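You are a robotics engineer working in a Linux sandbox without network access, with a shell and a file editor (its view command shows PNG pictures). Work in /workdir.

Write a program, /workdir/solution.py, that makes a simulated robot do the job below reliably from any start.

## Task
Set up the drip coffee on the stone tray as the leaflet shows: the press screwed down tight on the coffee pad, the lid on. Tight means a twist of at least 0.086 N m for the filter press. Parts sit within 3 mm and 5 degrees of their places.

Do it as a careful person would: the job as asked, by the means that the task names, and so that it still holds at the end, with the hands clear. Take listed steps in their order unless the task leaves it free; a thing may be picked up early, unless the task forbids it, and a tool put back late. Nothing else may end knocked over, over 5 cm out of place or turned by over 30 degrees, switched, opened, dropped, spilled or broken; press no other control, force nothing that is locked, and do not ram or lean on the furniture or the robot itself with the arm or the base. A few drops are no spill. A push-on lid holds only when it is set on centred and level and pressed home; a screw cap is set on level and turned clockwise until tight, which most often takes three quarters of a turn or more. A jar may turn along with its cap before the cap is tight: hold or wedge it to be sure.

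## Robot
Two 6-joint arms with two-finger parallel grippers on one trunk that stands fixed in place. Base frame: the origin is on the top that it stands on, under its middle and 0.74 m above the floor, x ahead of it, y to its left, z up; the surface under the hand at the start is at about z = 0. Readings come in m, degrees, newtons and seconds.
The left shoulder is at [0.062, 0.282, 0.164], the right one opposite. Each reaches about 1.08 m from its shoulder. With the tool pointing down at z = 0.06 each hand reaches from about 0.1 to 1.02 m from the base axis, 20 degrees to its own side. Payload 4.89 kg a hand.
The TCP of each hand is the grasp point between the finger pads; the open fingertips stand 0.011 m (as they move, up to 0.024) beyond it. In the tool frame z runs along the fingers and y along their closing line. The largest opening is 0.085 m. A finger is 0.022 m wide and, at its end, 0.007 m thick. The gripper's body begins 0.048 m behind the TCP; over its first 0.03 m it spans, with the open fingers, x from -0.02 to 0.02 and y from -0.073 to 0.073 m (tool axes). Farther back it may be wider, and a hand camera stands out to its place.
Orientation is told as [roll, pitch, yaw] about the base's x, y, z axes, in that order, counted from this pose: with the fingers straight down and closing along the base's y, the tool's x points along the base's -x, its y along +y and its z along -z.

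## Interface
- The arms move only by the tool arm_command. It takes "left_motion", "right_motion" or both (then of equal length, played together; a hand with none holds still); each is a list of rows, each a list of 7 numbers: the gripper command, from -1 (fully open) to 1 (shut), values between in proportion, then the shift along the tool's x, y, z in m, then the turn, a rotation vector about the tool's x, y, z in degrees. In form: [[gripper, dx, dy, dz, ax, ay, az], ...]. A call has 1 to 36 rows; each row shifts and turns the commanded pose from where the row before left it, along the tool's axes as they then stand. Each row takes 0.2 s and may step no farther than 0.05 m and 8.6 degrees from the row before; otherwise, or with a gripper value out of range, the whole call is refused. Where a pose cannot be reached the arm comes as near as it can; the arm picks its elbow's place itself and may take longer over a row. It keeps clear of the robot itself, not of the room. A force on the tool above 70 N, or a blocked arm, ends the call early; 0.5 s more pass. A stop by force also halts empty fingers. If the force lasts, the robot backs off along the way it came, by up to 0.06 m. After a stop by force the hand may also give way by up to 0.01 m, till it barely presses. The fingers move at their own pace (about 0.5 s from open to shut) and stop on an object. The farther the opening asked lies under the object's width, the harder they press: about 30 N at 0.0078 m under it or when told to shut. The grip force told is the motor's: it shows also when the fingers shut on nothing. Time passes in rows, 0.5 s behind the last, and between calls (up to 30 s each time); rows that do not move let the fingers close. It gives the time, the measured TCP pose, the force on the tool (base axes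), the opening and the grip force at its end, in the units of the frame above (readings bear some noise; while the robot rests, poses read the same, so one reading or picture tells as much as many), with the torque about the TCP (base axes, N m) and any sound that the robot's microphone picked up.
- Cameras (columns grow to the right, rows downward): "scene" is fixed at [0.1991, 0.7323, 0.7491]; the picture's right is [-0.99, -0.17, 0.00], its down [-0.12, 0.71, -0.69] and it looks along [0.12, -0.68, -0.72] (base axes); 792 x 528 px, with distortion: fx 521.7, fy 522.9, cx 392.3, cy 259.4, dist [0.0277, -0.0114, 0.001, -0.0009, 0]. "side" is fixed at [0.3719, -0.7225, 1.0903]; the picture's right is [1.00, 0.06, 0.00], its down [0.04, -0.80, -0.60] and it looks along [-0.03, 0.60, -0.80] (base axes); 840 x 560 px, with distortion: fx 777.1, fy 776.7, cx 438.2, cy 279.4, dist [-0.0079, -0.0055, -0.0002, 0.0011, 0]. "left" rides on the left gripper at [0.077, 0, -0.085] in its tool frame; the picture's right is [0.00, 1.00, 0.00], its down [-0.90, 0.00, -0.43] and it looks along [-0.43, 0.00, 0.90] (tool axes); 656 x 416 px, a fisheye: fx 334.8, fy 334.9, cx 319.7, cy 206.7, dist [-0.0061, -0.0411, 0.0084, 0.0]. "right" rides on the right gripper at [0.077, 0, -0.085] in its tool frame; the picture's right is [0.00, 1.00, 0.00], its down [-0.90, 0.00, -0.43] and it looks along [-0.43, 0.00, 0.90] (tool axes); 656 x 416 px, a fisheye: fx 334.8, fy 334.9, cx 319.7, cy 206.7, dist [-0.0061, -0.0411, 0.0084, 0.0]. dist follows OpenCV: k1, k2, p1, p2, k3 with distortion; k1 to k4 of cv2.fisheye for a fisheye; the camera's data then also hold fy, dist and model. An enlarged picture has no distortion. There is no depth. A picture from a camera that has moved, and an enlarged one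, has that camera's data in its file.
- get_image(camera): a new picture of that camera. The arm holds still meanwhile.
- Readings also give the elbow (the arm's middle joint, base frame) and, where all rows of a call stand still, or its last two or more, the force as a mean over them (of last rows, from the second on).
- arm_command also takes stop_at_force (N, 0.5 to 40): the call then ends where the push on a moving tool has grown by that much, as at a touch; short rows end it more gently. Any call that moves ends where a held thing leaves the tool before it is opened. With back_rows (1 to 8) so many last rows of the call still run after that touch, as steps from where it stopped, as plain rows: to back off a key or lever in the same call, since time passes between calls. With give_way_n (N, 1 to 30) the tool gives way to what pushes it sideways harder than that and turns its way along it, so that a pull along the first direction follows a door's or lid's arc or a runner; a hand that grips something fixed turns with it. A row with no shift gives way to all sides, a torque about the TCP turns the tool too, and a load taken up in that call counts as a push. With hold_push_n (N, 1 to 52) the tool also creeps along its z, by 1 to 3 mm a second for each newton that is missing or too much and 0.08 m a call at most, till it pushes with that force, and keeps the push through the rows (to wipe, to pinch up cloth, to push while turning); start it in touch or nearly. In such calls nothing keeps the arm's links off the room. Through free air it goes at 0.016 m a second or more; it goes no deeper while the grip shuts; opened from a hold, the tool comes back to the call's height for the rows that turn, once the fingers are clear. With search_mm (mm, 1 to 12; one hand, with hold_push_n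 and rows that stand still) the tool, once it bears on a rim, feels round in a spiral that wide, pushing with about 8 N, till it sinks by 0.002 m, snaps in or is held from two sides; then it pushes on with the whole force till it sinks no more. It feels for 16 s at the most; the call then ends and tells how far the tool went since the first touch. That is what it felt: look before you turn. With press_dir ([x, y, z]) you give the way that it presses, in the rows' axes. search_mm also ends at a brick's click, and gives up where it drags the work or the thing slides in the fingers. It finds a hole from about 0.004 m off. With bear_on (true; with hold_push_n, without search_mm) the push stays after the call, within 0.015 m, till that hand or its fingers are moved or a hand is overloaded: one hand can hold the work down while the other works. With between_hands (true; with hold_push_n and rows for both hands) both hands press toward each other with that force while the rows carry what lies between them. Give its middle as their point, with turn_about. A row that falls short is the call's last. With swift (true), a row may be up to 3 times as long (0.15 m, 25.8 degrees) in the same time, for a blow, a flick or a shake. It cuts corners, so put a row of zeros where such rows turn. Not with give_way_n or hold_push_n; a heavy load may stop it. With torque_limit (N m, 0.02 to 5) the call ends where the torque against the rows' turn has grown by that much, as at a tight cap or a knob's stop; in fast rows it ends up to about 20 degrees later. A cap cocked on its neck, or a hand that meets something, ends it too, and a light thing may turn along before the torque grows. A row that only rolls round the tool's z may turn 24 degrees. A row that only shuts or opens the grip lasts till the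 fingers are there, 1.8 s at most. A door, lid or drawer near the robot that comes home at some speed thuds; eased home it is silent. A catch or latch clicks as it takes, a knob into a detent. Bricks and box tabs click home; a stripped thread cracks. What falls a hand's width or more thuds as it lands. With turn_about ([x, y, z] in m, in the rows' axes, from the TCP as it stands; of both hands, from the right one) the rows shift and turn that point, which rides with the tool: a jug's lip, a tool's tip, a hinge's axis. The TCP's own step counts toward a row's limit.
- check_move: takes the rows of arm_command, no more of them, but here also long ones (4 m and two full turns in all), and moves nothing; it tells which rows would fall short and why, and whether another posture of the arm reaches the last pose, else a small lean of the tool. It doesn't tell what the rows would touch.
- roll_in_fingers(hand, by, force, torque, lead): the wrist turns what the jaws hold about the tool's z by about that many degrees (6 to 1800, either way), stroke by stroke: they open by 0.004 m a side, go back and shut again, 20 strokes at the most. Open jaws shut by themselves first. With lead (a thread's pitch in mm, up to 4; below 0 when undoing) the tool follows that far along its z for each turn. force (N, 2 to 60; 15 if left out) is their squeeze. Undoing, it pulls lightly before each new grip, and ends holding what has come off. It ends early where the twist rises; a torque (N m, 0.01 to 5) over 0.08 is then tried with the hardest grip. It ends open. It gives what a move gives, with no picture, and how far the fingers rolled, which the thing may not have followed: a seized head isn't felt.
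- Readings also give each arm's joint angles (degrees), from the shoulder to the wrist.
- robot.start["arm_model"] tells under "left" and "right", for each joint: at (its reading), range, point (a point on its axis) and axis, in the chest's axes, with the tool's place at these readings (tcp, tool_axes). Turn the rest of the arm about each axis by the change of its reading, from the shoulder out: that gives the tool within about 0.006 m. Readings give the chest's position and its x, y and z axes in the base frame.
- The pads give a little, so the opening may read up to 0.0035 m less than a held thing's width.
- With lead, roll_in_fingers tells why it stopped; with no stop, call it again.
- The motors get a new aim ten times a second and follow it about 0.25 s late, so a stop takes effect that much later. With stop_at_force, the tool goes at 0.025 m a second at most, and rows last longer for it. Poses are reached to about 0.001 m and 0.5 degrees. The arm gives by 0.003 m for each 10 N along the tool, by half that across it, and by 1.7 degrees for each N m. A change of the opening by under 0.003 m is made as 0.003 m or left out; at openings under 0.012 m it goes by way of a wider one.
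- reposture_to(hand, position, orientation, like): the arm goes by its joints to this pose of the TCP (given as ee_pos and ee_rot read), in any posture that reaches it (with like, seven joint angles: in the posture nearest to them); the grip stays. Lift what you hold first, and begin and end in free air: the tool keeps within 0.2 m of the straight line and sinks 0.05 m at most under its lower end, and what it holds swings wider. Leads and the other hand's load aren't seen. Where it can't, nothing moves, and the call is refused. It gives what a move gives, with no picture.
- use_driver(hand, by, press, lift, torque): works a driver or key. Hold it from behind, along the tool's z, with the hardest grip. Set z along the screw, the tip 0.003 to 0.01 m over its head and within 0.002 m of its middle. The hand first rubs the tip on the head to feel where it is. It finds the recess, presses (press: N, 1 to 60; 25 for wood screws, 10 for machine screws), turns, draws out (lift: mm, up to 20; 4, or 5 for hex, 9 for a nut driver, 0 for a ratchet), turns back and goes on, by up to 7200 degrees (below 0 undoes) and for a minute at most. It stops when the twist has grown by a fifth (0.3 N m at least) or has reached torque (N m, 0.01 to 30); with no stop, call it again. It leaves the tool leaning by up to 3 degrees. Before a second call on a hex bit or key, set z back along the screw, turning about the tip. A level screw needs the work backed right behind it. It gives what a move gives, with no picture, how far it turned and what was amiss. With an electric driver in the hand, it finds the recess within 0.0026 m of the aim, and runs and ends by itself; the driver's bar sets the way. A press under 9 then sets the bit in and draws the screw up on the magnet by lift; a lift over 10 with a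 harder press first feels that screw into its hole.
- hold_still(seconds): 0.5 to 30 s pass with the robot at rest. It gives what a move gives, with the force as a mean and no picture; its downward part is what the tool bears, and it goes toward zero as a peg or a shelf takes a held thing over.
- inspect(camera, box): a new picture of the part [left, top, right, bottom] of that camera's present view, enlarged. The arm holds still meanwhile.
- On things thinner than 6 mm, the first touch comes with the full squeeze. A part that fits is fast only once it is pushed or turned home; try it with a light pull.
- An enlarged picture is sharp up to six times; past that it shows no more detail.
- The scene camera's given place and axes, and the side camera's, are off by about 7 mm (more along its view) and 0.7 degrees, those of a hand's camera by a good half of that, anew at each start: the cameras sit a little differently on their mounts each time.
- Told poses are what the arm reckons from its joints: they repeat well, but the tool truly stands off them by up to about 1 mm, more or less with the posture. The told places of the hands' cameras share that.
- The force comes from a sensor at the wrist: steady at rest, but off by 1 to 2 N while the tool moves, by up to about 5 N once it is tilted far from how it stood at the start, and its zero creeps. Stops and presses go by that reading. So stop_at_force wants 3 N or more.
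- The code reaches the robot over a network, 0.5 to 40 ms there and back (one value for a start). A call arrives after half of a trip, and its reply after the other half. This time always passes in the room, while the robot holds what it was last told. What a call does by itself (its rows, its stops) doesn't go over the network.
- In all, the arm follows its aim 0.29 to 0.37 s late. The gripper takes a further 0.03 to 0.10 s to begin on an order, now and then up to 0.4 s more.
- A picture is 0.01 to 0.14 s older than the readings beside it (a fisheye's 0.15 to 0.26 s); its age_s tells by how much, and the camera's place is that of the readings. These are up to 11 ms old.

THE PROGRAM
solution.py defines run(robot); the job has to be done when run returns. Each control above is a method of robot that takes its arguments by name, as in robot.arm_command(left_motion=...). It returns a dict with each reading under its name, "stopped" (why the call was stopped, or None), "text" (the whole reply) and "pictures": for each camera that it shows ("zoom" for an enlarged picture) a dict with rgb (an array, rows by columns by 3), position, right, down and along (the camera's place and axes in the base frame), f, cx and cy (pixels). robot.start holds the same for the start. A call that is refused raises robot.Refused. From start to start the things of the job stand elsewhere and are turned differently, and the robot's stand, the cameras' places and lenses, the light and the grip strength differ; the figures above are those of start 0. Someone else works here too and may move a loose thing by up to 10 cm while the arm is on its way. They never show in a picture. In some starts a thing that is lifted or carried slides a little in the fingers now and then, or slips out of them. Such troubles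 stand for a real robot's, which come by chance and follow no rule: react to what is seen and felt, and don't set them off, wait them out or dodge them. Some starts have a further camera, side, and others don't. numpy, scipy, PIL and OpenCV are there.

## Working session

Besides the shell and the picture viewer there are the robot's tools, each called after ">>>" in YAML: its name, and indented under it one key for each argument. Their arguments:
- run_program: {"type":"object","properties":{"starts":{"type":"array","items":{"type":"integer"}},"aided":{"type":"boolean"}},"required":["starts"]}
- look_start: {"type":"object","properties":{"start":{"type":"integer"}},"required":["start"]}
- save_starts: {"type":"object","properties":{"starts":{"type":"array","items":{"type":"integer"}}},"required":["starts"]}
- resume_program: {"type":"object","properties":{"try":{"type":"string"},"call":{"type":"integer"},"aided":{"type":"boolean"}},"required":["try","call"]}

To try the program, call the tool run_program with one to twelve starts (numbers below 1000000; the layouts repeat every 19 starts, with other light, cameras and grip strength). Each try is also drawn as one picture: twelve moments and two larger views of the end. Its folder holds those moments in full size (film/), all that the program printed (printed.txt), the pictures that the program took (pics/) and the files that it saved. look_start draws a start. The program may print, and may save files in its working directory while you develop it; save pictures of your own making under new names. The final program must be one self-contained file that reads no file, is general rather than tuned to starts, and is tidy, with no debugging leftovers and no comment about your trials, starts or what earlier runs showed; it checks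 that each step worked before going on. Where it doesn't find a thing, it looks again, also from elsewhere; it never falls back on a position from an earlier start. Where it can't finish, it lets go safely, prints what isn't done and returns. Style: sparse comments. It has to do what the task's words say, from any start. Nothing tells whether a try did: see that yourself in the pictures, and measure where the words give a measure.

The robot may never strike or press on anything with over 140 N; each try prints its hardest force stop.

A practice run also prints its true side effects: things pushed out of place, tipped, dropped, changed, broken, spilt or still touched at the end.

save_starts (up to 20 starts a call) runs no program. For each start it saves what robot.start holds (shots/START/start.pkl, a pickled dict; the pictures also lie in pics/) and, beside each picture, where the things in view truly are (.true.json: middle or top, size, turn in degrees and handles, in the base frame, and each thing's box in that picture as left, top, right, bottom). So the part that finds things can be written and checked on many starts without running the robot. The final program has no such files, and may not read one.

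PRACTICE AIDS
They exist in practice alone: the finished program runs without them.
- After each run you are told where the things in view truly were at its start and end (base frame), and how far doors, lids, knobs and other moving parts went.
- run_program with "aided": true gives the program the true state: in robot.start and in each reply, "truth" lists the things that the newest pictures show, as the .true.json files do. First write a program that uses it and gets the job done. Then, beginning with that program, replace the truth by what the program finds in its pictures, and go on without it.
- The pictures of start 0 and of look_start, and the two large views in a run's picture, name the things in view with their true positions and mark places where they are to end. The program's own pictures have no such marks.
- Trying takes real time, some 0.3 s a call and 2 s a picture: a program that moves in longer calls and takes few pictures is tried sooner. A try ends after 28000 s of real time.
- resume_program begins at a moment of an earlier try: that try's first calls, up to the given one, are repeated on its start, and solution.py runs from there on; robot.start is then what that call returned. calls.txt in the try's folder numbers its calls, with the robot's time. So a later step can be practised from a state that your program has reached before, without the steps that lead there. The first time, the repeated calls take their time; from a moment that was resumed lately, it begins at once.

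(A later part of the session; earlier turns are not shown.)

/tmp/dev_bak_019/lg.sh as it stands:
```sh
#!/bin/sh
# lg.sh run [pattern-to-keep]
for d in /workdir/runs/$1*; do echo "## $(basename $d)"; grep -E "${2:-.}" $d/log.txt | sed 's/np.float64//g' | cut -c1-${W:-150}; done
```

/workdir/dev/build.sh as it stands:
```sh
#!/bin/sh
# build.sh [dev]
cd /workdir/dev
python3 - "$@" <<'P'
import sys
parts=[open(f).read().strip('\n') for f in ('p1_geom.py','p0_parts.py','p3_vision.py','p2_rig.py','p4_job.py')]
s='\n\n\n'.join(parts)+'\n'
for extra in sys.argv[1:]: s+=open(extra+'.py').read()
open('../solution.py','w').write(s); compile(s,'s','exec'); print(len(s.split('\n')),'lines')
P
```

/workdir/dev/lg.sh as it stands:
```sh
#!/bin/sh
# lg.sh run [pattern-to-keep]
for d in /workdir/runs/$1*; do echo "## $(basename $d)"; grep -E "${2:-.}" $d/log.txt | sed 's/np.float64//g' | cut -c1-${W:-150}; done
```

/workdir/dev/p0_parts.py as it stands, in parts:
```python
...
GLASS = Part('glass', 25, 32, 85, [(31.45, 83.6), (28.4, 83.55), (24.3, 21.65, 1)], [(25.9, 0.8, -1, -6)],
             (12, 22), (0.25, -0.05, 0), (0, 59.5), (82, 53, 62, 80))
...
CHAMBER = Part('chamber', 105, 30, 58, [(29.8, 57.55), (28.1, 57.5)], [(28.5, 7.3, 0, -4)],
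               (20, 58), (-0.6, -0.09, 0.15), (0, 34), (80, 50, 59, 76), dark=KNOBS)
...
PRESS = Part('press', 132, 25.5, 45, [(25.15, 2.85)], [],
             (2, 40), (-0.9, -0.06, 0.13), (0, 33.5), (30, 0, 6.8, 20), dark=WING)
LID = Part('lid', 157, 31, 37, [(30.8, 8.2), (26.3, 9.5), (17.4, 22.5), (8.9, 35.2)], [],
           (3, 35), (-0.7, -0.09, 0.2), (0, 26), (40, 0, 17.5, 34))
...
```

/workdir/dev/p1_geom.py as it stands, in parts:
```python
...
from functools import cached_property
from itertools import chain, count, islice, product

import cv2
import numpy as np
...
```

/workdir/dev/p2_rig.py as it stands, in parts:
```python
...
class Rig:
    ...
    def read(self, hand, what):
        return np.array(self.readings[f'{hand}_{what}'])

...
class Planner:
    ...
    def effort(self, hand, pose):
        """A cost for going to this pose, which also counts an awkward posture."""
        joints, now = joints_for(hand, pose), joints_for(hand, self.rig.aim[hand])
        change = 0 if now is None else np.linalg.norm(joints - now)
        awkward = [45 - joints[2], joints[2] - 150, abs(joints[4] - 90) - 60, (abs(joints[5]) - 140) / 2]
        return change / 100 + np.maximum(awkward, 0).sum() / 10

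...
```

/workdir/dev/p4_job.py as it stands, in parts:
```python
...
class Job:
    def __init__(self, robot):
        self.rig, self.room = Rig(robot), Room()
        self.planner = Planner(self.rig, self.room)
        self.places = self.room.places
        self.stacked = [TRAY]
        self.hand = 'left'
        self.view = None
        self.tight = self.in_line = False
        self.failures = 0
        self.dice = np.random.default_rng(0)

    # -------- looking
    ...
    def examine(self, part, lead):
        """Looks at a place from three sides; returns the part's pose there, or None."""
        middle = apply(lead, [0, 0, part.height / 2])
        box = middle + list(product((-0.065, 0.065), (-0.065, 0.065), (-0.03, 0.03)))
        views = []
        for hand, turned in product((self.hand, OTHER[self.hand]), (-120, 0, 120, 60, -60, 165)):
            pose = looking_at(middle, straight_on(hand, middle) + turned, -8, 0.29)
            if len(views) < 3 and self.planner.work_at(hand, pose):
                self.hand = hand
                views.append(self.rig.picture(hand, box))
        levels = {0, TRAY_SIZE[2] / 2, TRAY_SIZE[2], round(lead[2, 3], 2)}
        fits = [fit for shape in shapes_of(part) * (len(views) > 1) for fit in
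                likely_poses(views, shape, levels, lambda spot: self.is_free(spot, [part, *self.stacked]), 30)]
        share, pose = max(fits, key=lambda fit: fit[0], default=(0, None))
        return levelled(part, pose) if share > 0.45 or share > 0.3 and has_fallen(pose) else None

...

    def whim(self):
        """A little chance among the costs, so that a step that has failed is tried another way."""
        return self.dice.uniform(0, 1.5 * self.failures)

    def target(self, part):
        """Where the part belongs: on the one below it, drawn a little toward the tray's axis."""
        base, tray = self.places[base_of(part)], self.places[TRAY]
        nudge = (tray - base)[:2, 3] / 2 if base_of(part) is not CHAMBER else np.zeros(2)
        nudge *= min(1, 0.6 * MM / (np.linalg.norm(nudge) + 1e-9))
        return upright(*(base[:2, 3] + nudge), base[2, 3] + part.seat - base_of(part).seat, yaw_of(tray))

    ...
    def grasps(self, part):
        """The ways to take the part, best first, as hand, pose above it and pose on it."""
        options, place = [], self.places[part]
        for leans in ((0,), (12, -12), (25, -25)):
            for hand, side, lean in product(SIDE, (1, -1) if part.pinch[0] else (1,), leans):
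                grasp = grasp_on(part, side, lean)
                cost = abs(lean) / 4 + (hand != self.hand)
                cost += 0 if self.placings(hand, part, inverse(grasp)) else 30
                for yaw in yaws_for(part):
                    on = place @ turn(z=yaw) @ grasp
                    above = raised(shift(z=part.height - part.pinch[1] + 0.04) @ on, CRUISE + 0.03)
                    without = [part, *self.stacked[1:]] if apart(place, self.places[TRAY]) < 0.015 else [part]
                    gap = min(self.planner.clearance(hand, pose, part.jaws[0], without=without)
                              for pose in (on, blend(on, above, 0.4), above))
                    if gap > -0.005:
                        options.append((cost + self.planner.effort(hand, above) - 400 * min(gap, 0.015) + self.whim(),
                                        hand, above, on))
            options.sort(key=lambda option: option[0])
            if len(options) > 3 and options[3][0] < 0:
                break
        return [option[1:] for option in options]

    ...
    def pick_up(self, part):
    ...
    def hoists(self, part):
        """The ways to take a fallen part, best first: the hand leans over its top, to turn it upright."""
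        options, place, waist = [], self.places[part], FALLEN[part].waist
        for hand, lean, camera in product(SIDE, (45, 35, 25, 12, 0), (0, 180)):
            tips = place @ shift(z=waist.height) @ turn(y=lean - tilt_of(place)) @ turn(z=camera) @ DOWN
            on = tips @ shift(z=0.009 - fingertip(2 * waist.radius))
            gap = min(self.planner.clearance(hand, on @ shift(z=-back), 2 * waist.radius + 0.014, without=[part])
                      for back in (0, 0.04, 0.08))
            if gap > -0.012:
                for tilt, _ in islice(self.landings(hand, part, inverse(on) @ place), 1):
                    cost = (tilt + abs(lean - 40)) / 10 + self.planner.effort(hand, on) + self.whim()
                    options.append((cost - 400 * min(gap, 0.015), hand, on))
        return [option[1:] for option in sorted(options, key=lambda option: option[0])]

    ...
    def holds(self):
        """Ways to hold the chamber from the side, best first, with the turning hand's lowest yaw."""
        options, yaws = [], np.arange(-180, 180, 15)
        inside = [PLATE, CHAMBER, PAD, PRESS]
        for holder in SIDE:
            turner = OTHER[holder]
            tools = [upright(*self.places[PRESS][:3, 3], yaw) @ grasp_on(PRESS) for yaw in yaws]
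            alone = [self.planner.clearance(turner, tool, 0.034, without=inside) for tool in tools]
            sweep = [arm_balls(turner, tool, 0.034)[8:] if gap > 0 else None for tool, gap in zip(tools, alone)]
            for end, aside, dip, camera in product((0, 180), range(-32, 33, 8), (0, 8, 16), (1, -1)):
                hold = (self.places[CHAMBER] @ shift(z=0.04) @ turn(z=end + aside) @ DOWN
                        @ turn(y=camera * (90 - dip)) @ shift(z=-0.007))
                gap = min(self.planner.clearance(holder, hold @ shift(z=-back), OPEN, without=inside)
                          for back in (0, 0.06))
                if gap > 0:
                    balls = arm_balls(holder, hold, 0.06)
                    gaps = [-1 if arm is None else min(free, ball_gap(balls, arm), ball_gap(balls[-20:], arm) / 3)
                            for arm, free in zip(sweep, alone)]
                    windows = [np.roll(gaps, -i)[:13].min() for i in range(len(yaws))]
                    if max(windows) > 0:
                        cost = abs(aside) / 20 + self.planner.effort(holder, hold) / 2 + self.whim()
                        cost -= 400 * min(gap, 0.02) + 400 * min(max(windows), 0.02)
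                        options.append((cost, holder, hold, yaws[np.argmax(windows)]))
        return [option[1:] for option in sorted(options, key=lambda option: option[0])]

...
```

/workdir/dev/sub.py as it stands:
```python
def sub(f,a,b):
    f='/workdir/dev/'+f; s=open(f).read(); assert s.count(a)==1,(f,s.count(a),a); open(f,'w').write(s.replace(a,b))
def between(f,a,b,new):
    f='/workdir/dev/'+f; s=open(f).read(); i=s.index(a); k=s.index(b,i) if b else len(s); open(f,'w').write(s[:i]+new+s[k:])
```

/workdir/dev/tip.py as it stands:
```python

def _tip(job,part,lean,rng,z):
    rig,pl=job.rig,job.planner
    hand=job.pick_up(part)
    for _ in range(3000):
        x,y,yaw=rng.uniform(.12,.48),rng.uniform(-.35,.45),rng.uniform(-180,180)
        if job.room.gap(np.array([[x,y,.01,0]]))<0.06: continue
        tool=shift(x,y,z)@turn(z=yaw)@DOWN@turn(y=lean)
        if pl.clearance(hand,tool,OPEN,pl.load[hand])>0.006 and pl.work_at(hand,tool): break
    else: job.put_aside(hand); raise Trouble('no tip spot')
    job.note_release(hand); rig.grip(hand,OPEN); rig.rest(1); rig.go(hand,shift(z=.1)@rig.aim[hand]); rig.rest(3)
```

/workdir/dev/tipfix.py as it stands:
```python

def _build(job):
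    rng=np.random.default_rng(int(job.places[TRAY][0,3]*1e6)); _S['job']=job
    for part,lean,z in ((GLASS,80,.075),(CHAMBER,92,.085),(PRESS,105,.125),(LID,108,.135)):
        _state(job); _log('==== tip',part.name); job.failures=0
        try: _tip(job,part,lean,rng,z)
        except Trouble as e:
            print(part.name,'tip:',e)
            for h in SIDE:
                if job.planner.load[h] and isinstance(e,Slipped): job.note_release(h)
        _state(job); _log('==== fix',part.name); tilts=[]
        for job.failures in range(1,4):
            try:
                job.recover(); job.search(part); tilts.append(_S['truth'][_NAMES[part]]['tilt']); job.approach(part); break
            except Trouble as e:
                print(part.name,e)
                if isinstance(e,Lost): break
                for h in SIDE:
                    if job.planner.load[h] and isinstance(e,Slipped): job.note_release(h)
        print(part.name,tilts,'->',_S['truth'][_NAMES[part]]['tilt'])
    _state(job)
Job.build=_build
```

```bash
cd /workdir; W=210 dev/lg.sh 020 '====|likely|examine|hoists|TROUBLE|SHORT|STOP|SOUND|stand_up|look approach' | grep -v 'tip ' | cut -c1-200 | awk '/^##/{n++} n!=2' | head -150
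```

```text
## 020_start36
[ 93  136.0] look approach l glass (153.5 182.8 0.1 y0.0 t0.1) [0.58] true(153 183 0 y-157 t0)
[111  171.8] ==== fix glass
[126  198.2]    likely 3 standing 0.12 (465.2 431.5 0.0 y146.0 t1.9) 0.11 (470.7 427.4 7.2 y176.3 t2.0)
[126  198.2]    likely 3 fallen 0.50 (481.8 413.5 25.3 y123.6 t86.1) 0.48 (481.9 413.6 25.3 y124.4 t86.1)
[126  198.2] examine glass lead (496.1 365.3 0.0 y0.0 t0.0) -> (481.8 413.5 25.3 y123.6 t86.1) true(457 449 -15 y-137 t86)
[126  198.2] hoists glass 10 left z=[ 0.3176 -0.4776 -0.8192] x=[ 0.4537 -0.6821  0.5736] 
[141  241.5] stand_up  
[154  261.6]    likely 3 standing 0.84 (484.6 -239.6 0.4 y150.2 t0.2) 0.60 (485.6 -239.0 2.0 y3.4 t0.1)
[154  261.6]    likely 3 fallen 0.11 (515.4 -227.2 28.5 y-160.9 t85.3) 0.11 (511.7 -203.3 39.5 y-130.3 t84.6)
[154  261.6] examine glass lead (480.8 -239.5 0.0 y0.0 t0.0) -> (484.4 -239.4 0.4 y150.2 t0.0) true(484 -239 0 y161 t0)
[159  267.2] look approach l glass (484.5 -239.5 0.2 y150.2 t0.2) [0.73] true(484 -239 0 y161 t0)
[163  271.3] look approach l glass (484.5 -239.4 0.4 y150.2 t0.1) [0.68] true(484 -239 0 y161 t0)
[167  275.3] look approach l glass (484.4 -239.6 0.6 y150.2 t0.1) [0.72] true(484 -239 0 y161 t0)
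[171  279.8] look approach l glass (484.3 -239.5 0.0 y150.2 t0.2) [0.72] true(484 -239 0 y161 t0)
[178  287.3] look approach l chamber (356.1 -133.3 0.3 y-34.5 t0.2) [0.75] true(356 -132 0 y146 t0)
[182  290.7] look approach l chamber (356.1 -133.1 0.6 y-34.6 t0.1) [0.75] true(356 -132 0 y146 t0)
[201  328.7] ==== fix chamber
[215  351.7]    likely 3 standing 0.96 (404.8 241.6 2.6 y72.4 t6.8) 0.93 (405.3 243.3 3.1 y71.1 t5.2)
[215  351.7]    likely 3 fallen 0.20 (380.2 227.1 34.9 y32.4 t88.5) 0.20 (417.9 214.3 34.3 y109.7 t88.4)
[215  351.7] examine chamber lead (415.2 244.9 0.0 y0.0 t0.0) -> (404.8 241.6 2.6 y72.4 t6.8) true(405 245 -3 y-150 t7)
[220  358.0] look approach l chamber (404.7 240.9 3.1 y30.1 t7.1) [0.78] true(405 245 -3 y-150 t7)
[224  361.7] look approach l chamber (404.6 241.2 2.9 y29.7 t7.1) [0.75] true(405 245 -3 y-150 t7)
[231  367.7] look approach l press (472.5 152.3 0.1 y-28.2 t0.3) [0.85] true(472 153 0 y-28 t0)
[235  371.3] look approach l press (472.4 152.2 0.2 y-27.9 t0.4) [0.89] true(472 153 0 y-28 t0)
[251  396.3]    SOUND ['heard: thud']
[253  399.4]    SHORT 8 (340.0 -89.4 225.0 y64.3 t105.0) (339.5 -89.2 188.4 y64.0 t105.0) time_s: 399.4 | left_ee_pos: [0.3394, -0.0894, 0.1884] | left_ee_rot: [179.6, 75.0, 64.0] | left_wrist_force: 
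[253  399.4] ==== fix press
[254  400.3]    SHORT 13 (339.5 -89.2 250.0 y64.0 t105.0) (339.5 -89.2 188.2 y64.0 t105.0) time_s: 400.3 | left_ee_pos: [0.3394, -0.0894, 0.1882] | left_ee_rot: [179.6, 75.0, 64.0] | left_wrist_force:
[287  433.2]    likely 3 standing 0.33 (308.0 -170.5 -0.2 y-106.7 t0.4) 0.22 (309.9 -158.7 10.4 y-141.9 t3.7)
[287  433.2]    likely 3 fallen 0.15 (311.6 -142.6 34.7 y112.3 t117.0) 0.14 (313.4 -156.2 23.2 y61.6 t116.5)
[287  433.2] examine press lead (362.9 -39.2 0.0 y0.0 t0.0) -> None true(309 -171 0 y148 t0)
[311  463.6]    likely 3 standing 0.89 (309.8 -171.6 -0.5 y86.4 t0.4) 0.42 (316.4 -176.6 11.0 y13.8 t0.8)
[311  463.6]    likely 3 fallen 0.34 (323.0 -182.1 22.9 y-38.4 t111.7) 0.31 (311.2 -155.8 22.5 y85.9 t111.8)
[311  463.6] examine press lead (308.0 -172.0 0.0 y0.0 t0.0) -> (309.8 -171.5 -0.5 y86.4 t0.0) true(309 -171 0 y148 t0)
[316  470.0] look approach r press (309.6 -171.4 -0.7 y146.4 t0.2) [0.82] true(309 -171 0 y148 t0)
[320  476.3] look approach r press (309.8 -171.9 -0.8 y148.3 t0.5) [0.88] true(309 -171 0 y148 t0)
[327  482.3] look approach r lid (246.7 -109.6 -0.1 y-0.0 t0.3) [1.0] true(246 -110 0 y-90 t0)
[343  506.6]    SOUND ['heard: thud']
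[346  513.9] ==== fix lid
[360  534.6]    likely 3 standing 0.88 (233.9 -242.5 -1.1 y-175.3 t0.2) 0.38 (230.8 -243.7 4.1 y10.1 t1.1)
[360  534.6]    likely 3 fallen 0.21 (217.8 -242.6 28.0 y174.4 t126.8) 0.20 (220.0 -249.9 27.6 y-150.3 t126.8)
[360  534.6] examine lid lead (254.0 -249.0 0.0 y0.0 t0.0) -> (233.9 -242.6 -1.1 y-175.3 t0.0) true(233 -243 0 y-86 t0)
[367  548.3] look approach l lid (233.2 -243.1 0.4 y-175.3 t0.2) [1.0] true(233 -243 0 y-86 t0)
## 020_start45
[ 93  136.1] look approach l glass (214.2 -98.4 0.0 y-0.0 t0.2) [0.65] true(214 -99 0 y104 t0)
[112  168.4] ==== fix glass
[127  196.6]    likely 3 standing 0.10 (88.9 -33.3 5.2 y106.5 t1.3) 0.10 (178.9 -80.0 -0.5 y-113.1 t0.8)
[127  196.6]    likely 3 fallen 0.56 (164.4 -79.8 26.2 y-2.3 t85.9) 0.55 (164.4 -79.6 26.3 y-3.3 t86.4)
[127  196.6] examine glass lead (111.8 -72.6 0.0 y0.0 t0.0) -> (164.4 -79.8 26.2 y-2.3 t85.9) true(207 -83 -14 y86 t86)
[127  196.6] hoists glass 20 left z=[-0.5731  0.0232 -0.8192] x=[-0.8185  0.0331  0.5736] 
[139  227.8]    STOP row 32 (left hand): touch [(32, 0.0594, [0.3, 0.3, -0.1])]
[141  231.3] stand_up  
[154  251.6]    likely 3 standing 0.84 (402.3 1.2 0.4 y-142.7 t0.1) 0.70 (402.3 1.0 1.5 y-106.6 t0.7)
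[154  251.6]    likely 3 fallen 0.10 (399.5 0.0 25.6 y80.3 t83.4) 0.10 (404.6 -0.6 25.6 y-160.4 t83.8)
[154  251.6] examine glass lead (401.2 0.9 0.0 y0.0 t0.0) -> (402.2 1.1 0.4 y-142.7 t0.0) true(403 0 0 y71 t0)
[159  257.5] look approach l glass (402.4 1.3 0.3 y-142.7 t0.2) [0.72] true(403 0 0 y71 t0)
[166  265.4] look approach l chamber (341.9 -143.9 0.1 y37.5 t0.1) [0.75] true(343 -145 0 y-143 t0)
[170  269.0] look approach l chamber (342.0 -144.1 0.1 y37.4 t0.2) [0.73] true(343 -145 0 y-143 t0)
[187  299.2] ==== fix chamber
[201  322.8]    likely 3 standing 0.94 (92.2 -178.2 0.7 y94.6 t0.2) 0.35 (91.1 -173.5 5.4 y-54.1 t1.4)
[201  322.8]    likely 3 fallen 0.18 (95.8 -149.4 29.4 y88.5 t91.0) 0.18 (105.0 -147.2 29.0 y-102.0 t89.8)
[201  322.8] examine chamber lead (97.8 -178.1 0.0 y0.0 t0.0) -> (92.2 -178.1 0.7 y94.6 t0.0) true(93 -179 0 y-165 t0)
[206  331.2] look approach l chamber (92.3 -177.8 -0.0 y15.3 t0.2) [0.78] true(93 -179 0 y-165 t0)
[210  336.6] look approach l chamber (92.1 -178.0 0.3 y15.1 t0.1) [0.75] true(93 -179 0 y-165 t0)
[217  343.5] look approach l press (253.7 81.4 0.1 y-21.7 t0.2) [0.88] true(254 81 0 y155 t0)
[221  346.9] look approach l press (253.4 81.4 -0.1 y-22.9 t0.2) [0.9] true(254 81 0 y155 t0)
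[237  371.0]    SOUND ['heard: thud']
[240  378.2] ==== fix press
[254  399.0]    likely 3 standing 0.26 (61.2 -75.6 0.4 y84.4 t2.9) 0.18 (65.4 -74.3 4.3 y-129.5 t2.9)
[254  399.0]    likely 3 fallen 0.14 (73.6 -71.1 23.9 y-4.5 t114.9) 0.13 (76.5 -71.8 23.0 y5.5 t113.2)
[254  399.0] examine press lead (143.8 22.0 0.0 y0.0 t0.0) -> None true(61 -77 0 y30 t0)
[278  432.9]    likely 3 standing 0.89 (60.8 -76.1 0.5 y-52.9 t0.2) 0.87 (60.8 -76.1 0.5 y-58.5 t0.2)
[278  432.9]    likely 3 fallen 0.29 (77.6 -80.9 24.6 y-19.8 t109.5) 0.29 (76.6 -78.1 23.8 y-2.5 t113.2)
[278  432.9] examine press lead (60.0 -76.0 0.0 y0.0 t0.0) -> (60.8 -76.1 0.5 y-52.9 t0.0) true(61 -77 0 y30 t0)
[286  451.5] look approach r press (61.1 -76.2 0.3 y28.7 t0.3) [0.66] true(61 -77 0 y30 t0)
[292  459.0] look approach r press (60.8 -76.3 -0.1 y30.6 t0.5) [0.94] true(61 -77 0 y30 t0)
[299  467.6] look approach r lid (526.6 -75.5 0.0 y0.0 t0.1) [0.93] true(526 -76 0 y50 t0)
[315  494.4]    SOUND ['heard: thud']
[318  501.7] ==== fix lid
[333  524.0]    likely 3 standing 0.23 (448.5 -197.6 14.5 y129.3 t2.7) 0.20 (451.8 -217.1 7.4 y-31.3 t0.1)
[333  524.0]    likely 3 fallen 0.27 (451.6 -200.7 29.9 y-178.6 t129.9) 0.26 (451.8 -201.2 30.6 y-29.1 t130.6)
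[333  524.0] examine lid lead (433.7 -160.7 0.0 y0.0 t0.0) -> None true(453 -202 0 y-152 t180)
[357  560.4]    likely 3 standing 0.11 (143.6 -174.3 -1.0 y-158.4 t4.3) 0.11 (143.8 -184.5 -1.1 y-163.3 t4.7)
[357  560.4]    likely 3 fallen 0.11 (122.0 -144.4 36.6 y40.8 t127.3) 0.10 (124.1 -145.5 29.5 y57.3 t131.1)
[357  560.4] examine lid lead (48.0 -168.0 0.0 y0.0 t0.0) -> None true(453 -202 0 y-152 t180)
[357  560.4]    likely 3 fallen 0.27 (451.6 -200.4 33.3 y115.5 t126.2) 0.26 (451.5 -200.1 34.2 y120.4 t125.8)
[371  585.7]    likely 3 standing 0.38 (454.0 -199.3 25.8 y60.6 t1.5) 0.25 (449.2 -195.4 15.2 y110.5 t2.9)
[371  585.7]    likely 3 fallen 0.31 (453.8 -200.0 28.9 y71.0 t132.9) 0.30 (453.9 -200.2 28.8 y61.6 t133.3)
[371  585.7] examine lid lead (451.6 -200.4 33.3 y115.5 t126.2) -> None true(453 -202 0 y-152 t180)
[383  602.7]    likely 3 standing 0.08 (727.4 -182.7 13.9 y14.9 t4.7) 0.07 (733.0 -184.9 3.9 y-78.3 t5.0)
[383  602.7]    likely 3 fallen 0.08 (730.4 -170.9 67.8 y2.5 t127.0) 0.07 (717.6 -204.1 70.7 y-28.6 t130.1)
[383  602.7] examine lid lead (703.5 -280.3 41.7 y-54.9 t122.1) -> None true(453 -202 0 y-152 t180)
[383  602.7]    likely 3 standing 0.30 (452.6 -202.6 21.5 y147.0 t2.7) 0.16 (452.9 -202.6 2.8 y-154.7 t5.7)
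[395  619.1]    likely 3 standing 0.47 (452.9 -200.6 21.3 y-106.6 t2.2) 0.26 (451.5 -208.0 14.5 y-107.5 t1.9)
[395  619.1]    likely 3 fallen 0.33 (454.0 -200.8 28.9 y-59.9 t133.4) 0.29 (454.2 -200.4 28.0 y71.1 t132.4)
[395  619.1] examine lid lead (452.6 -202.6 21.5 y147.0 t2.7) -> (452.8 -200.9 21.2 y-106.6 t0.0) true(453 -202 0 y-152 t180)
[400  625.0] look approach r lid (453.5 -201.4 23.1 y-106.6 t0.5) [0.52] true(453 -202 0 y-152 t180)
```

```bash
cd /workdir; python3 - <<'E'
exec(open('/workdir/dev/sub.py').read())
between('p4_job.py','    def whim(','    def target','''    def whim(self, *option):
        """A little chance among the costs, so that a step that has failed is tried another way."""
        return Random(f'{self.failures} {option}').uniform(0, 1.5 * self.failures)

''')
sub('p4_job.py',"        self.dice = np.random.default_rng(0)\n","")
sub('p4_job.py','''                        options.append((cost + self.planner.effort(hand, above) - 400 * min(gap, 0.015) + self.whim(),
                                        hand, above, on))''','''                        effort = self.planner.effort(hand, above) + self.whim(hand, side, lean, yaw)
                        options.append((cost + effort - 400 * min(gap, 0.015), hand, above, on))''')
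sub('p4_job.py',"self.planner.effort(hand, on) + self.whim()","self.planner.effort(hand, on) + self.whim(hand, lean, camera)")
sub('p4_job.py',"self.planner.effort(holder, hold) / 2 + self.whim()","self.planner.effort(holder, hold) / 2 + self.whim(end, aside, dip)")
sub('p4_job.py',"share > 0.45 or share > 0.3 and","share > 0.55 or share > 0.33 and")
sub('p1_geom.py',"from itertools import chain, count, islice, product\n","from itertools import chain, count, islice, product\nfrom random import Random\n")
sub('tip.py',"    hand=job.pick_up(part)\n","""    global grasp_on
    g=grasp_on; grasp_on=lambda p,s=1,l=0:g(p,s,-25)
    try: hand=job.pick_up(part)
    finally: grasp_on=g
""")
sub('tipfix.py',"((GLASS,80,.075),(CHAMBER,92,.085),(PRESS,105,.125),(LID,108,.135))","((CHAMBER,66,.055),(PRESS,88,.066),(LID,93,.08))")
E
dev/build.sh debug tip tipfix
```

```text
1749 lines
```

>>> run_program:
  starts: [20,22,24,27]
  aided: true

```text
start 20: the program ran to its end; ended at 279 s after 182 calls; force stops 0; side effects: none; picture: runs/021_start20/film.png
truly, at the start (base frame, m): stone tray middle [0.285, 0.03, 0.01], turned -90.0 degrees; warming bowl middle [0.332, 0.283, 0.025], turned 47.0 degrees; coffee glass middle [0.328, -0.161, 0.043], turned -36.0 degrees; filter plate middle [0.056, 0.171, 0.009], turned 104.0 degrees; filter chamber middle [0.232, -0.304, 0.029], turned -9.0 degrees; coffee pad middle [0.172, 0.186, 0.007], turned 52.0 degrees; filter lid middle [0.14, 0.029, 0.019], turned -135.0 degrees; filter press middle [0.405, 0.013, 0.023], turned 90.0 degrees; leaflet middle [0.589, 0.066, 0.133], turned -88.0 degrees
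truly, at the end (base frame, m): stone tray middle [0.285, 0.03, 0.01], turned -90.0 degrees; warming bowl middle [0.332, 0.283, 0.025], turned 47.0 degrees; coffee glass middle [0.328, -0.161, 0.043], turned -36.0 degrees; filter plate middle [0.056, 0.171, 0.009], turned 104.0 degrees; filter chamber middle [0.381, 0.493, 0.029], turned -79.0 degrees; coffee pad middle [0.172, 0.186, 0.007], turned 52.0 degrees; filter lid middle [0.14, 0.029, 0.019], turned -135.0 degrees; filter press middle [0.147, -0.281, 0.013], turned -66.0 degrees
chamber [0] -> 0
press the left arm has no clear way back
press the left arm has no clear way back
press the left arm has no clear way back
press [] -> 117
lid tip: the left arm has no clear way back
lid the left arm has no clear way back
lid the left arm has no clear way back
lid the left arm has no clear way back
lid [] -> 0
the drip coffee is set up

start 22: the program ran to its end; ended at 514 s after 302 calls; force stops 0; side effects: none; picture: runs/021_start22/film.png
truly, at the start (base frame, m): stone tray middle [0.335, 0.016, 0.01], turned -78.0 degrees; warming bowl middle [0.354, 0.246, 0.025], turned -109.0 degrees; coffee glass middle [0.143, -0.063, 0.043], turned -176.0 degrees; filter plate middle [0.441, 0.407, 0.009], turned -102.0 degrees; filter chamber middle [0.268, -0.229, 0.029], turned -110.0 degrees; coffee pad middle [0.481, -0.066, 0.007], turned -73.0 degrees; filter lid middle [0.466, -0.147, 0.019], turned 83.0 degrees; filter press middle [0.193, 0.058, 0.023], turned 46.0 degrees; leaflet middle [0.635, 0.014, 0.133], turned -92.0 degrees
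truly, at the end (base frame, m): stone tray middle [0.335, 0.016, 0.01], turned -78.0 degrees; warming bowl middle [0.354, 0.246, 0.025], turned -109.0 degrees; coffee glass middle [0.143, -0.063, 0.043], turned -176.0 degrees; filter plate middle [0.441, 0.407, 0.009], turned -102.0 degrees; filter chamber middle [0.136, -0.273, 0.029], turned -140.0 degrees; coffee pad middle [0.481, -0.066, 0.007], turned -73.0 degrees; filter lid middle [0.482, -0.33, 0.019], turned 162.0 degrees; filter press middle [0.326, -0.253, 0.023], turned 125.0 degrees; leaflet middle [0.635, 0.014, 0.133], turned -92.0 degrees
chamber [0] -> 0
press [109] -> 0
lid [129] -> 0
the drip coffee is set up

start 24: the program ran to its end; ended at 605 s after 350 calls; force stops 0; side effects: none; picture: runs/021_start24/film.png
truly, at the start (base frame, m): stone tray middle [0.079, 0.156, 0.01], turned -8.0 degrees; warming bowl middle [0.262, 0.298, 0.025], turned -100.0 degrees; coffee glass middle [0.104, -0.001, 0.043], turned 94.0 degrees; filter plate middle [0.264, 0.086, 0.009], turned 154.0 degrees; filter chamber middle [0.066, -0.138, 0.029], turned -20.0 degrees; coffee pad middle [0.369, -0.025, 0.007], turned 39.0 degrees; filter lid middle [0.223, -0.19, 0.019], turned 72.0 degrees; filter press middle [0.192, -0.031, 0.023], turned -75.0 degrees; leaflet middle [0.542, 0.111, 0.133], turned -93.0 degrees
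truly, at the end (base frame, m): stone tray middle [0.079, 0.156, 0.01], turned -8.0 degrees; warming bowl middle [0.262, 0.298, 0.025], turned -100.0 degrees; coffee glass middle [0.104, -0.001, 0.043], turned 94.0 degrees; filter plate middle [0.264, 0.086, 0.009], turned 154.0 degrees; filter chamber middle [0.4, -0.241, 0.029], turned -179.0 degrees; coffee pad middle [0.369, -0.025, 0.007], turned 39.0 degrees; filter lid middle [0.194, -0.127, 0.019], turned 20.0 degrees; filter press middle [0.207, -0.36, 0.023], turned 87.0 degrees
chamber [90] -> 0
press [117] -> 0
lid [130] -> 0
the drip coffee is set up

start 27: the program ran to its end; ended at 565 s after 341 calls; force stops 0; side effects: none; picture: runs/021_start27/film.png
truly, at the start (base frame, m): stone tray middle [0.35, 0.087, 0.01], turned -92.0 degrees; warming bowl middle [0.434, 0.3, 0.025], turned 163.0 degrees; coffee glass middle [0.38, -0.129, 0.043], turned -12.0 degrees; filter plate middle [0.207, 0.497, 0.009], turned -95.0 degrees; filter chamber middle [0.491, -0.197, 0.029], turned 96.0 degrees; coffee pad middle [0.137, 0.252, 0.007], turned 41.0 degrees; filter lid middle [0.218, -0.127, 0.019], turned -178.0 degrees; filter press middle [0.207, 0.094, 0.023], turned 100.0 degrees; leaflet middle [0.636, 0.121, 0.133], turned -87.0 degrees
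truly, at the end (base frame, m): stone tray middle [0.35, 0.087, 0.01], turned -92.0 degrees; warming bowl middle [0.434, 0.299, 0.025], turned 162.0 degrees; coffee glass middle [0.38, -0.129, 0.043], turned -12.0 degrees; filter plate middle [0.207, 0.497, 0.009], turned -95.0 degrees; filter chamber middle [0.459, 0.379, 0.029], turned -47.0 degrees; coffee pad middle [0.137, 0.252, 0.007], turned 41.0 degrees; filter lid middle [0.195, -0.123, 0.019], turned -128.0 degrees; filter press middle [0.403, -0.208, 0.013], turned 108.0 degrees
chamber no hand can get at the chamber
chamber no hand can get at the chamber
chamber no hand can get at the chamber
chamber [0, 0, 0] -> 0
press no hand can get at the fallen press
press no hand can get at the fallen press
press no hand can get at the fallen press
press [117, 117, 117] -> 117
lid [129] -> 0
the drip coffee is set up
```

```bash
cd /workdir && wc -l dev/p*.py && cat dev/p0_parts.py dev/p1_geom.py
```

```text
   78 dev/p0_parts.py
  189 dev/p1_geom.py
  287 dev/p2_rig.py
  417 dev/p3_vision.py
  632 dev/p4_job.py
 1603 total
# ---------------------------------------------------------------- the parts, in millimetres

class Circle:
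    """A round edge. It may be known to be brighter inside (1) or outside (-1), or to show only on the near side."""

    def __init__(self, radius, height, bright=0, near=90):
        self.radius, self.height, self.bright = radius * MM, height * MM, bright
        self.rise = np.sin(np.radians(near))


@dataclass(eq=False)
class Part:
    name: str
    seat: float  # height of its foot in the finished stack
    radius: float
    height: float
    rims: list  # the round edges that show from afar
    details: list  # those that show only from close by
    patch: tuple  # radius and height at which its colour is read
    tint: tuple  # brightness, redness and blueness there, against the table's
    pinch: tuple = (0, 0)  # the fingertips' distance from the axis, and their height
    jaws: tuple = (0, 0, 0, 0)  # opening: coming, asked for, holding, letting go
    roll: float = 0
    dark: tuple = ()  # corners of the black pieces that show how it is turned

    def __post_init__(self):
        for field in ('seat', 'radius', 'height', 'patch', 'pinch', 'jaws', 'dark'):
            setattr(self, field, np.multiply(getattr(self, field), MM))
        self.rims = [Circle(*circle) for circle in self.rims]
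        self.circles = self.rims + [Circle(*circle) for circle in self.details]


KNOBS = [[(end * x, radius * np.cos(angle), 39.8 + radius * np.sin(angle))
          for x, radius in ((29.7, 4.15), (37, 5.8), (40.1, 4.8)) for angle in np.arange(0, 6.2, np.pi / 6)]
         for end in (1, -1)]
WING = [list(product((10.8, -10.8), (3.2, -3.2), (33, 44.2)))]
HOLE_RINGS, HOLE_COUNT, DISC_TOP = np.array([10, 14.48, 18.98, 22.98]) * MM, 82, 2.95 * MM

TRAY = Part('tray', 0, 38, 20, [(37.8, 20), (33, 20)], [], (50, 14), (-0.7, -0.09, 0.21))
BOWL = Part('bowl', 14, 52, 50, [(51.85, 49.8, 1)], [(50, 51, -1), (50.4, 35.6, 0, -9)],
            (30, 50), (0.16, -0.08, 0.16), (46.8, 34), (25, 0, 4, 20), roll=9)
GLASS = Part('glass', 25, 32, 85, [(31.45, 83.6), (28.4, 83.55), (24.3, 21.65, 1)], [(25.9, 0.8, -1, -6)],
             (12, 22), (0.25, -0.05, 0), (0, 59.5), (82, 53, 62, 80))
PLATE = Part('plate', 103, 43, 18, [(42.9, 17.75), (41.3, 17.75), (26.35, 8.8), (24.9, 7.25)], [(42.9, 8.9, 0, -4)],
             (33, 9), (0.1, -0.1, 0.22), (41, 11), (20, 0, 4, 9))
CHAMBER = Part('chamber', 105, 30, 58, [(29.8, 57.55), (28.1, 57.5)], [(28.5, 7.3, 0, -4)],
               (20, 58), (-0.6, -0.09, 0.15), (0, 34), (80, 50, 59, 76), dark=KNOBS)
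PAD = Part('pad', 115, 25.5, 14, [(25.35, 13.5), (7.9, 14.1), (5.4, 11.6)], [(25.35, 0.9, 0, -4)],
           (17, 14), (-0.52, 0.22, -0.08), (0, 7.2), (72, 47, 50.7, 62))
PRESS = Part('press', 132, 25.5, 45, [(25.15, 2.85)], [],
             (2, 40), (-0.9, -0.06, 0.13), (0, 33.5), (30, 0, 6.8, 20), dark=WING)
LID = Part('lid', 157, 31, 37, [(30.8, 8.2), (26.3, 9.5), (17.4, 22.5), (8.9, 35.2)], [],
           (3, 35), (-0.7, -0.09, 0.2), (0, 26), (40, 0, 17.5, 34))
STACK = [TRAY, BOWL, GLASS, PLATE, CHAMBER, PAD, PRESS, LID]
TRAY_SIZE = np.array([0.19, 0.136, 0.014])
LEAFLET_SIZE = np.array([0.193, 0.42, 0.265])


class Shape:
    """How a part may rest, the round edges and the wall that show then, and where it is taken if it has fallen."""

    def __init__(self, circles, tilt=0, lift=0, wall=None, waist=(0, 0)):
        self.rests = [upright(0, 0, lift * MM, yaw) @ turn(y=tilt) for yaw in range(0, 360 if tilt else 1, 10)]
        self.circles, self.waist = circles, Circle(*waist)
        self.wall = wall and np.linspace(*wall, 20) * MM


FALLEN = {
    GLASS: Shape([Circle(31.3, 83.6), Circle(24.3, 21.8), Circle(23.5, 9), Circle(26.1, 0.8)],
                 86, 26, [(26.2, 3), (31.3, 81)], (29.5, 52)),
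    CHAMBER: Shape([*CHAMBER.rims, Circle(28.7, 7.6), Circle(23.8, 0.3)], 89, 28.5, [(28.8, 10), (29.7, 55)], (30, 59)),
    PRESS: Shape([Circle(25.3, 2.6), Circle(25.3, 0.1)], 113, 23.5, [(5, 12), (5, 32)], (25.3, 1.5)),
    LID: Shape([Circle(30.8, 6.4), Circle(30.8, 8.2), Circle(26.1, 0.8), Circle(25, 0.3)],
               128, 29, [(26.3, 9.5), (17.4, 22.5)], (31, 7))}


def shapes_of(part):
    return [Shape(part.rims), FALLEN[part]] if part in FALLEN else [Shape(part.rims)]
"""Sets up the drip coffee: bowl, glass, plate, chamber, pad, press (screwed tight), lid."""
from collections import Counter
from contextlib import suppress
from dataclasses import dataclass
from functools import cached_property
from itertools import chain, count, islice, product
from random import Random

import cv2
import numpy as np
from scipy.optimize import least_squares
from scipy.ndimage import map_coordinates
from scipy.spatial import KDTree
from scipy.spatial.transform import Rotation

MM = 0.001


# ---------------------------------------------------------------- frames

def frame(rotation=None, position=(0, 0, 0)):
    out = np.eye(4)
    if rotation is not None:
        out[:3, :3] = rotation
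    out[:3, 3] = position
    return out


def shift(x=0, y=0, z=0):
    return frame(position=(x, y, z))


def turn(x=0, y=0, z=0):
    return frame(Rotation.from_rotvec([x, y, z], degrees=True).as_matrix())


def unit(vectors):
    return vectors / (np.linalg.norm(vectors, axis=-1, keepdims=True) + 1e-15)


def apply(pose, points):
    return np.asarray(points) @ pose[:3, :3].T + pose[:3, 3]


def inverse(pose):
    return frame(pose[:3, :3].T, -pose[:3, :3].T @ pose[:3, 3])


def step_between(a, b):
    """Shift and rotation vector (degrees) from pose a to pose b, in a's axes."""
    d = inverse(a) @ b
    return np.r_[d[:3, 3], Rotation.from_matrix(d[:3, :3]).as_rotvec(degrees=True)]


def stepped(pose, step):
    return pose @ shift(*step[:3]) @ turn(*step[3:])


def blend(a, b, t):
    return stepped(a, step_between(a, b) * t)


def upright(x, y, z=0.0, yaw=0.0):
    return shift(x, y, z) @ turn(z=yaw)


def raised(pose, height):
    return shift(z=max(0, height - pose[2, 3])) @ pose


def yaw_of(pose):
    return np.degrees(np.arctan2(pose[1, 0], pose[0, 0]))


def tilt_of(pose):
    return np.degrees(np.arccos(np.clip(pose[2, 2], -1, 1)))


def apart(a, b):
    return float(np.hypot(*(a[:2, 3] - b[:2, 3])))


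def wrap(angle, period=360):
    return (angle + period / 2) % period - period / 2


# ---------------------------------------------------------------- the robot's build

SIDE = {'left': 1, 'right': -1}
OTHER = {'left': 'right', 'right': 'left'}
DOWN = frame(np.diag([-1.0, 1.0, -1.0]))
SHOULDER = np.array([0.06, 0.42, 0.164])
UPPER_ARM, FOREARM, ASIDE, WRIST, TOOL = 0.425, 0.392, 0.1335, 0.1, 0.242
JOINT_LOW = np.array([-120, -85, 12, -60, 10, -170.0])
JOINT_HIGH = np.array([150, 105, 160, 265, 165, 170.0])
PARKED = np.array([80, -22, 62, 40, 90, 0.0])
DRAWN_IN = np.array([[0, -15, 85, 70, 90, 0.0], [40, -25, 85, 60, 90, 0.0]])
OPEN = 0.085
CAMERA_AT = np.array([0.077, 0, -0.085])
CAMERA_SLANT = 25.5
BASES = np.array([[0.06, y, z, 0.078] for y in (0.42, -0.42) for z in (0.05, 0.164)])
MAST = np.array([[0, 0, 0.02, 0.048], *([x, 0, 0.097, 0.027] for x in np.arange(-0.115, 0.05, 0.02)),
                 *([-0.244 * z, 0, 0.11 + z, 0.027] for z in np.arange(0, 0.9, 0.03)), [-0.19, 0, 1.02, 0.1]])


def fingertip(opening):
    """How far the fingertips stand beyond the TCP."""
    return float(np.interp(opening, [0, 0.02, 0.04, 0.055, 0.07, 0.085],
                           [0.024, 0.0243, 0.0225, 0.0201, 0.0163, 0.011]))


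def joints_for(hand, pose):
    """Joint angles of the elbow-up posture, or None. The right arm mirrors the left."""
    mirror = np.array([1, SIDE[hand], 1.0])
    x, z = pose[:3, 0] * mirror, pose[:3, 2] * mirror
    wrist = pose[:3, 3] * mirror - TOOL * z - SHOULDER
    radius = np.hypot(wrist[0], wrist[1])
    if radius <= ASIDE:
        return None
    heading = np.arctan2(wrist[1], wrist[0]) + np.arcsin(ASIDE / radius)
    ahead = np.array([np.cos(heading), np.sin(heading), 0])
    inward = np.array([ahead[1], -ahead[0], 0])
    axis = np.cross(inward, z)
    axis /= np.linalg.norm(axis) + 1e-12
    end = wrist - WRIST * axis
    out, up = end @ ahead, end[2]
    bend = (out ** 2 + up ** 2 - UPPER_ARM ** 2 - FOREARM ** 2) / (2 * UPPER_ARM * FOREARM)
    if abs(bend) >= 1:
        return None
    elbow = np.arccos(bend)
    lean = np.arctan2(out, up) - np.arctan2(FOREARM * np.sin(elbow), UPPER_ARM + FOREARM * bend)
    return np.degrees([-heading, lean, elbow, lean + elbow + np.arctan2(axis[2], axis @ ahead),
                       np.arccos(np.clip(z @ inward, -1, 1)),
                       np.arctan2(np.cross(axis, x) @ z, -axis @ x)])


def posture(hand, joints):
    """The tool's pose, and balls (x, y, z, radius) that cover the arm's links."""
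    mirror = np.array([1, SIDE[hand], 1.0])
    base, lean, elbow, pitch, swing, roll = np.radians(joints)
    ahead = np.array([np.cos(base), -np.sin(base), 0])
    inward, up = np.array([ahead[1], -ahead[0], 0]), np.array([0, 0, 1.0])
    upper = UPPER_ARM * (np.sin(lean) * ahead + np.cos(lean) * up)
    fore = FOREARM * (np.sin(lean + elbow) * ahead + np.cos(lean + elbow) * up)
    axis = np.cos(pitch - lean - elbow) * ahead + np.sin(pitch - lean - elbow) * up
    z = np.cos(swing) * inward + np.sin(swing) * np.cross(axis, inward)
    x = -np.cos(roll) * axis + np.sin(roll) * np.cross(z, axis)
    end = SHOULDER + upper + fore
    wrist = end + ASIDE * inward + WRIST * axis
    balls = [[*(SHOULDER + 0.138 * inward + t * upper), 0.06 if 0 < t < 1 else 0.072] for t in np.linspace(0, 1, 7)]
    balls += [[*(SHOULDER + upper + t * fore), 0.066 - 0.016 * t] for t in np.linspace(0, 1, 7)]
    balls += [[*(end + t * inward), 0.048] for t in (-0.02, 0.07)]
    balls += [[*(wrist + t * axis), 0.048] for t in (-0.12, -0.06, 0)]
    balls += [[*(wrist - 0.02 * z), 0.048]]
    x, z = x * mirror, z * mirror
    pose = frame(np.stack([x, np.cross(z, x), z], 1), wrist * mirror + TOOL * z)
    return pose, np.array(balls) * [*mirror, 1]


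def hand_balls(opening):
    """Balls that cover the hand, in the tool's frame. The first eight are the fingers."""
    tip, half = fingertip(opening), opening / 2
    balls = [[x, s * (half + 0.007), tip - back, 0.009]
             for s in (1, -1) for x in (0.005, -0.005) for back in (0.007, 0.022)]
    for s in (1, -1):
        balls += [[0, s * (0.018 + 0.9 * half), tip - 0.047, 0.02], [0, s * 0.055, -0.072, 0.023]]
    balls += [[0, 0, -0.08, 0.033], [0, 0, -0.125, 0.042], [0, 0, -0.18, 0.042],
              [0.082, 0, -0.101, 0.023], [0.05, 0, -0.115, 0.012], [-0.043, 0, -0.103, 0.026]]
    return np.array(balls)


def looking_at(point, yaw, pitch, distance, slant=CAMERA_SLANT):
    """A tool pose whose camera sees the point from that distance, slant degrees off the tool's axis."""
    sight = turn(y=-slant)[:3, 2]
    return shift(*point) @ turn(z=yaw) @ DOWN @ turn(y=pitch) @ shift(*-(CAMERA_AT + distance * sight))


def moved_balls(pose, balls):
    return np.c_[apply(pose, balls[:, :3]), balls[:, 3]]


def arm_balls(hand, pose, opening):
    return np.r_[moved_balls(pose, hand_balls(opening)), posture(hand, joints_for(hand, pose))[1]]


def ball_gap(a, b):
    return float((np.linalg.norm(a[:, None, :3] - b[:, :3], axis=2) - a[:, 3:] - b[:, 3]).min())
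```

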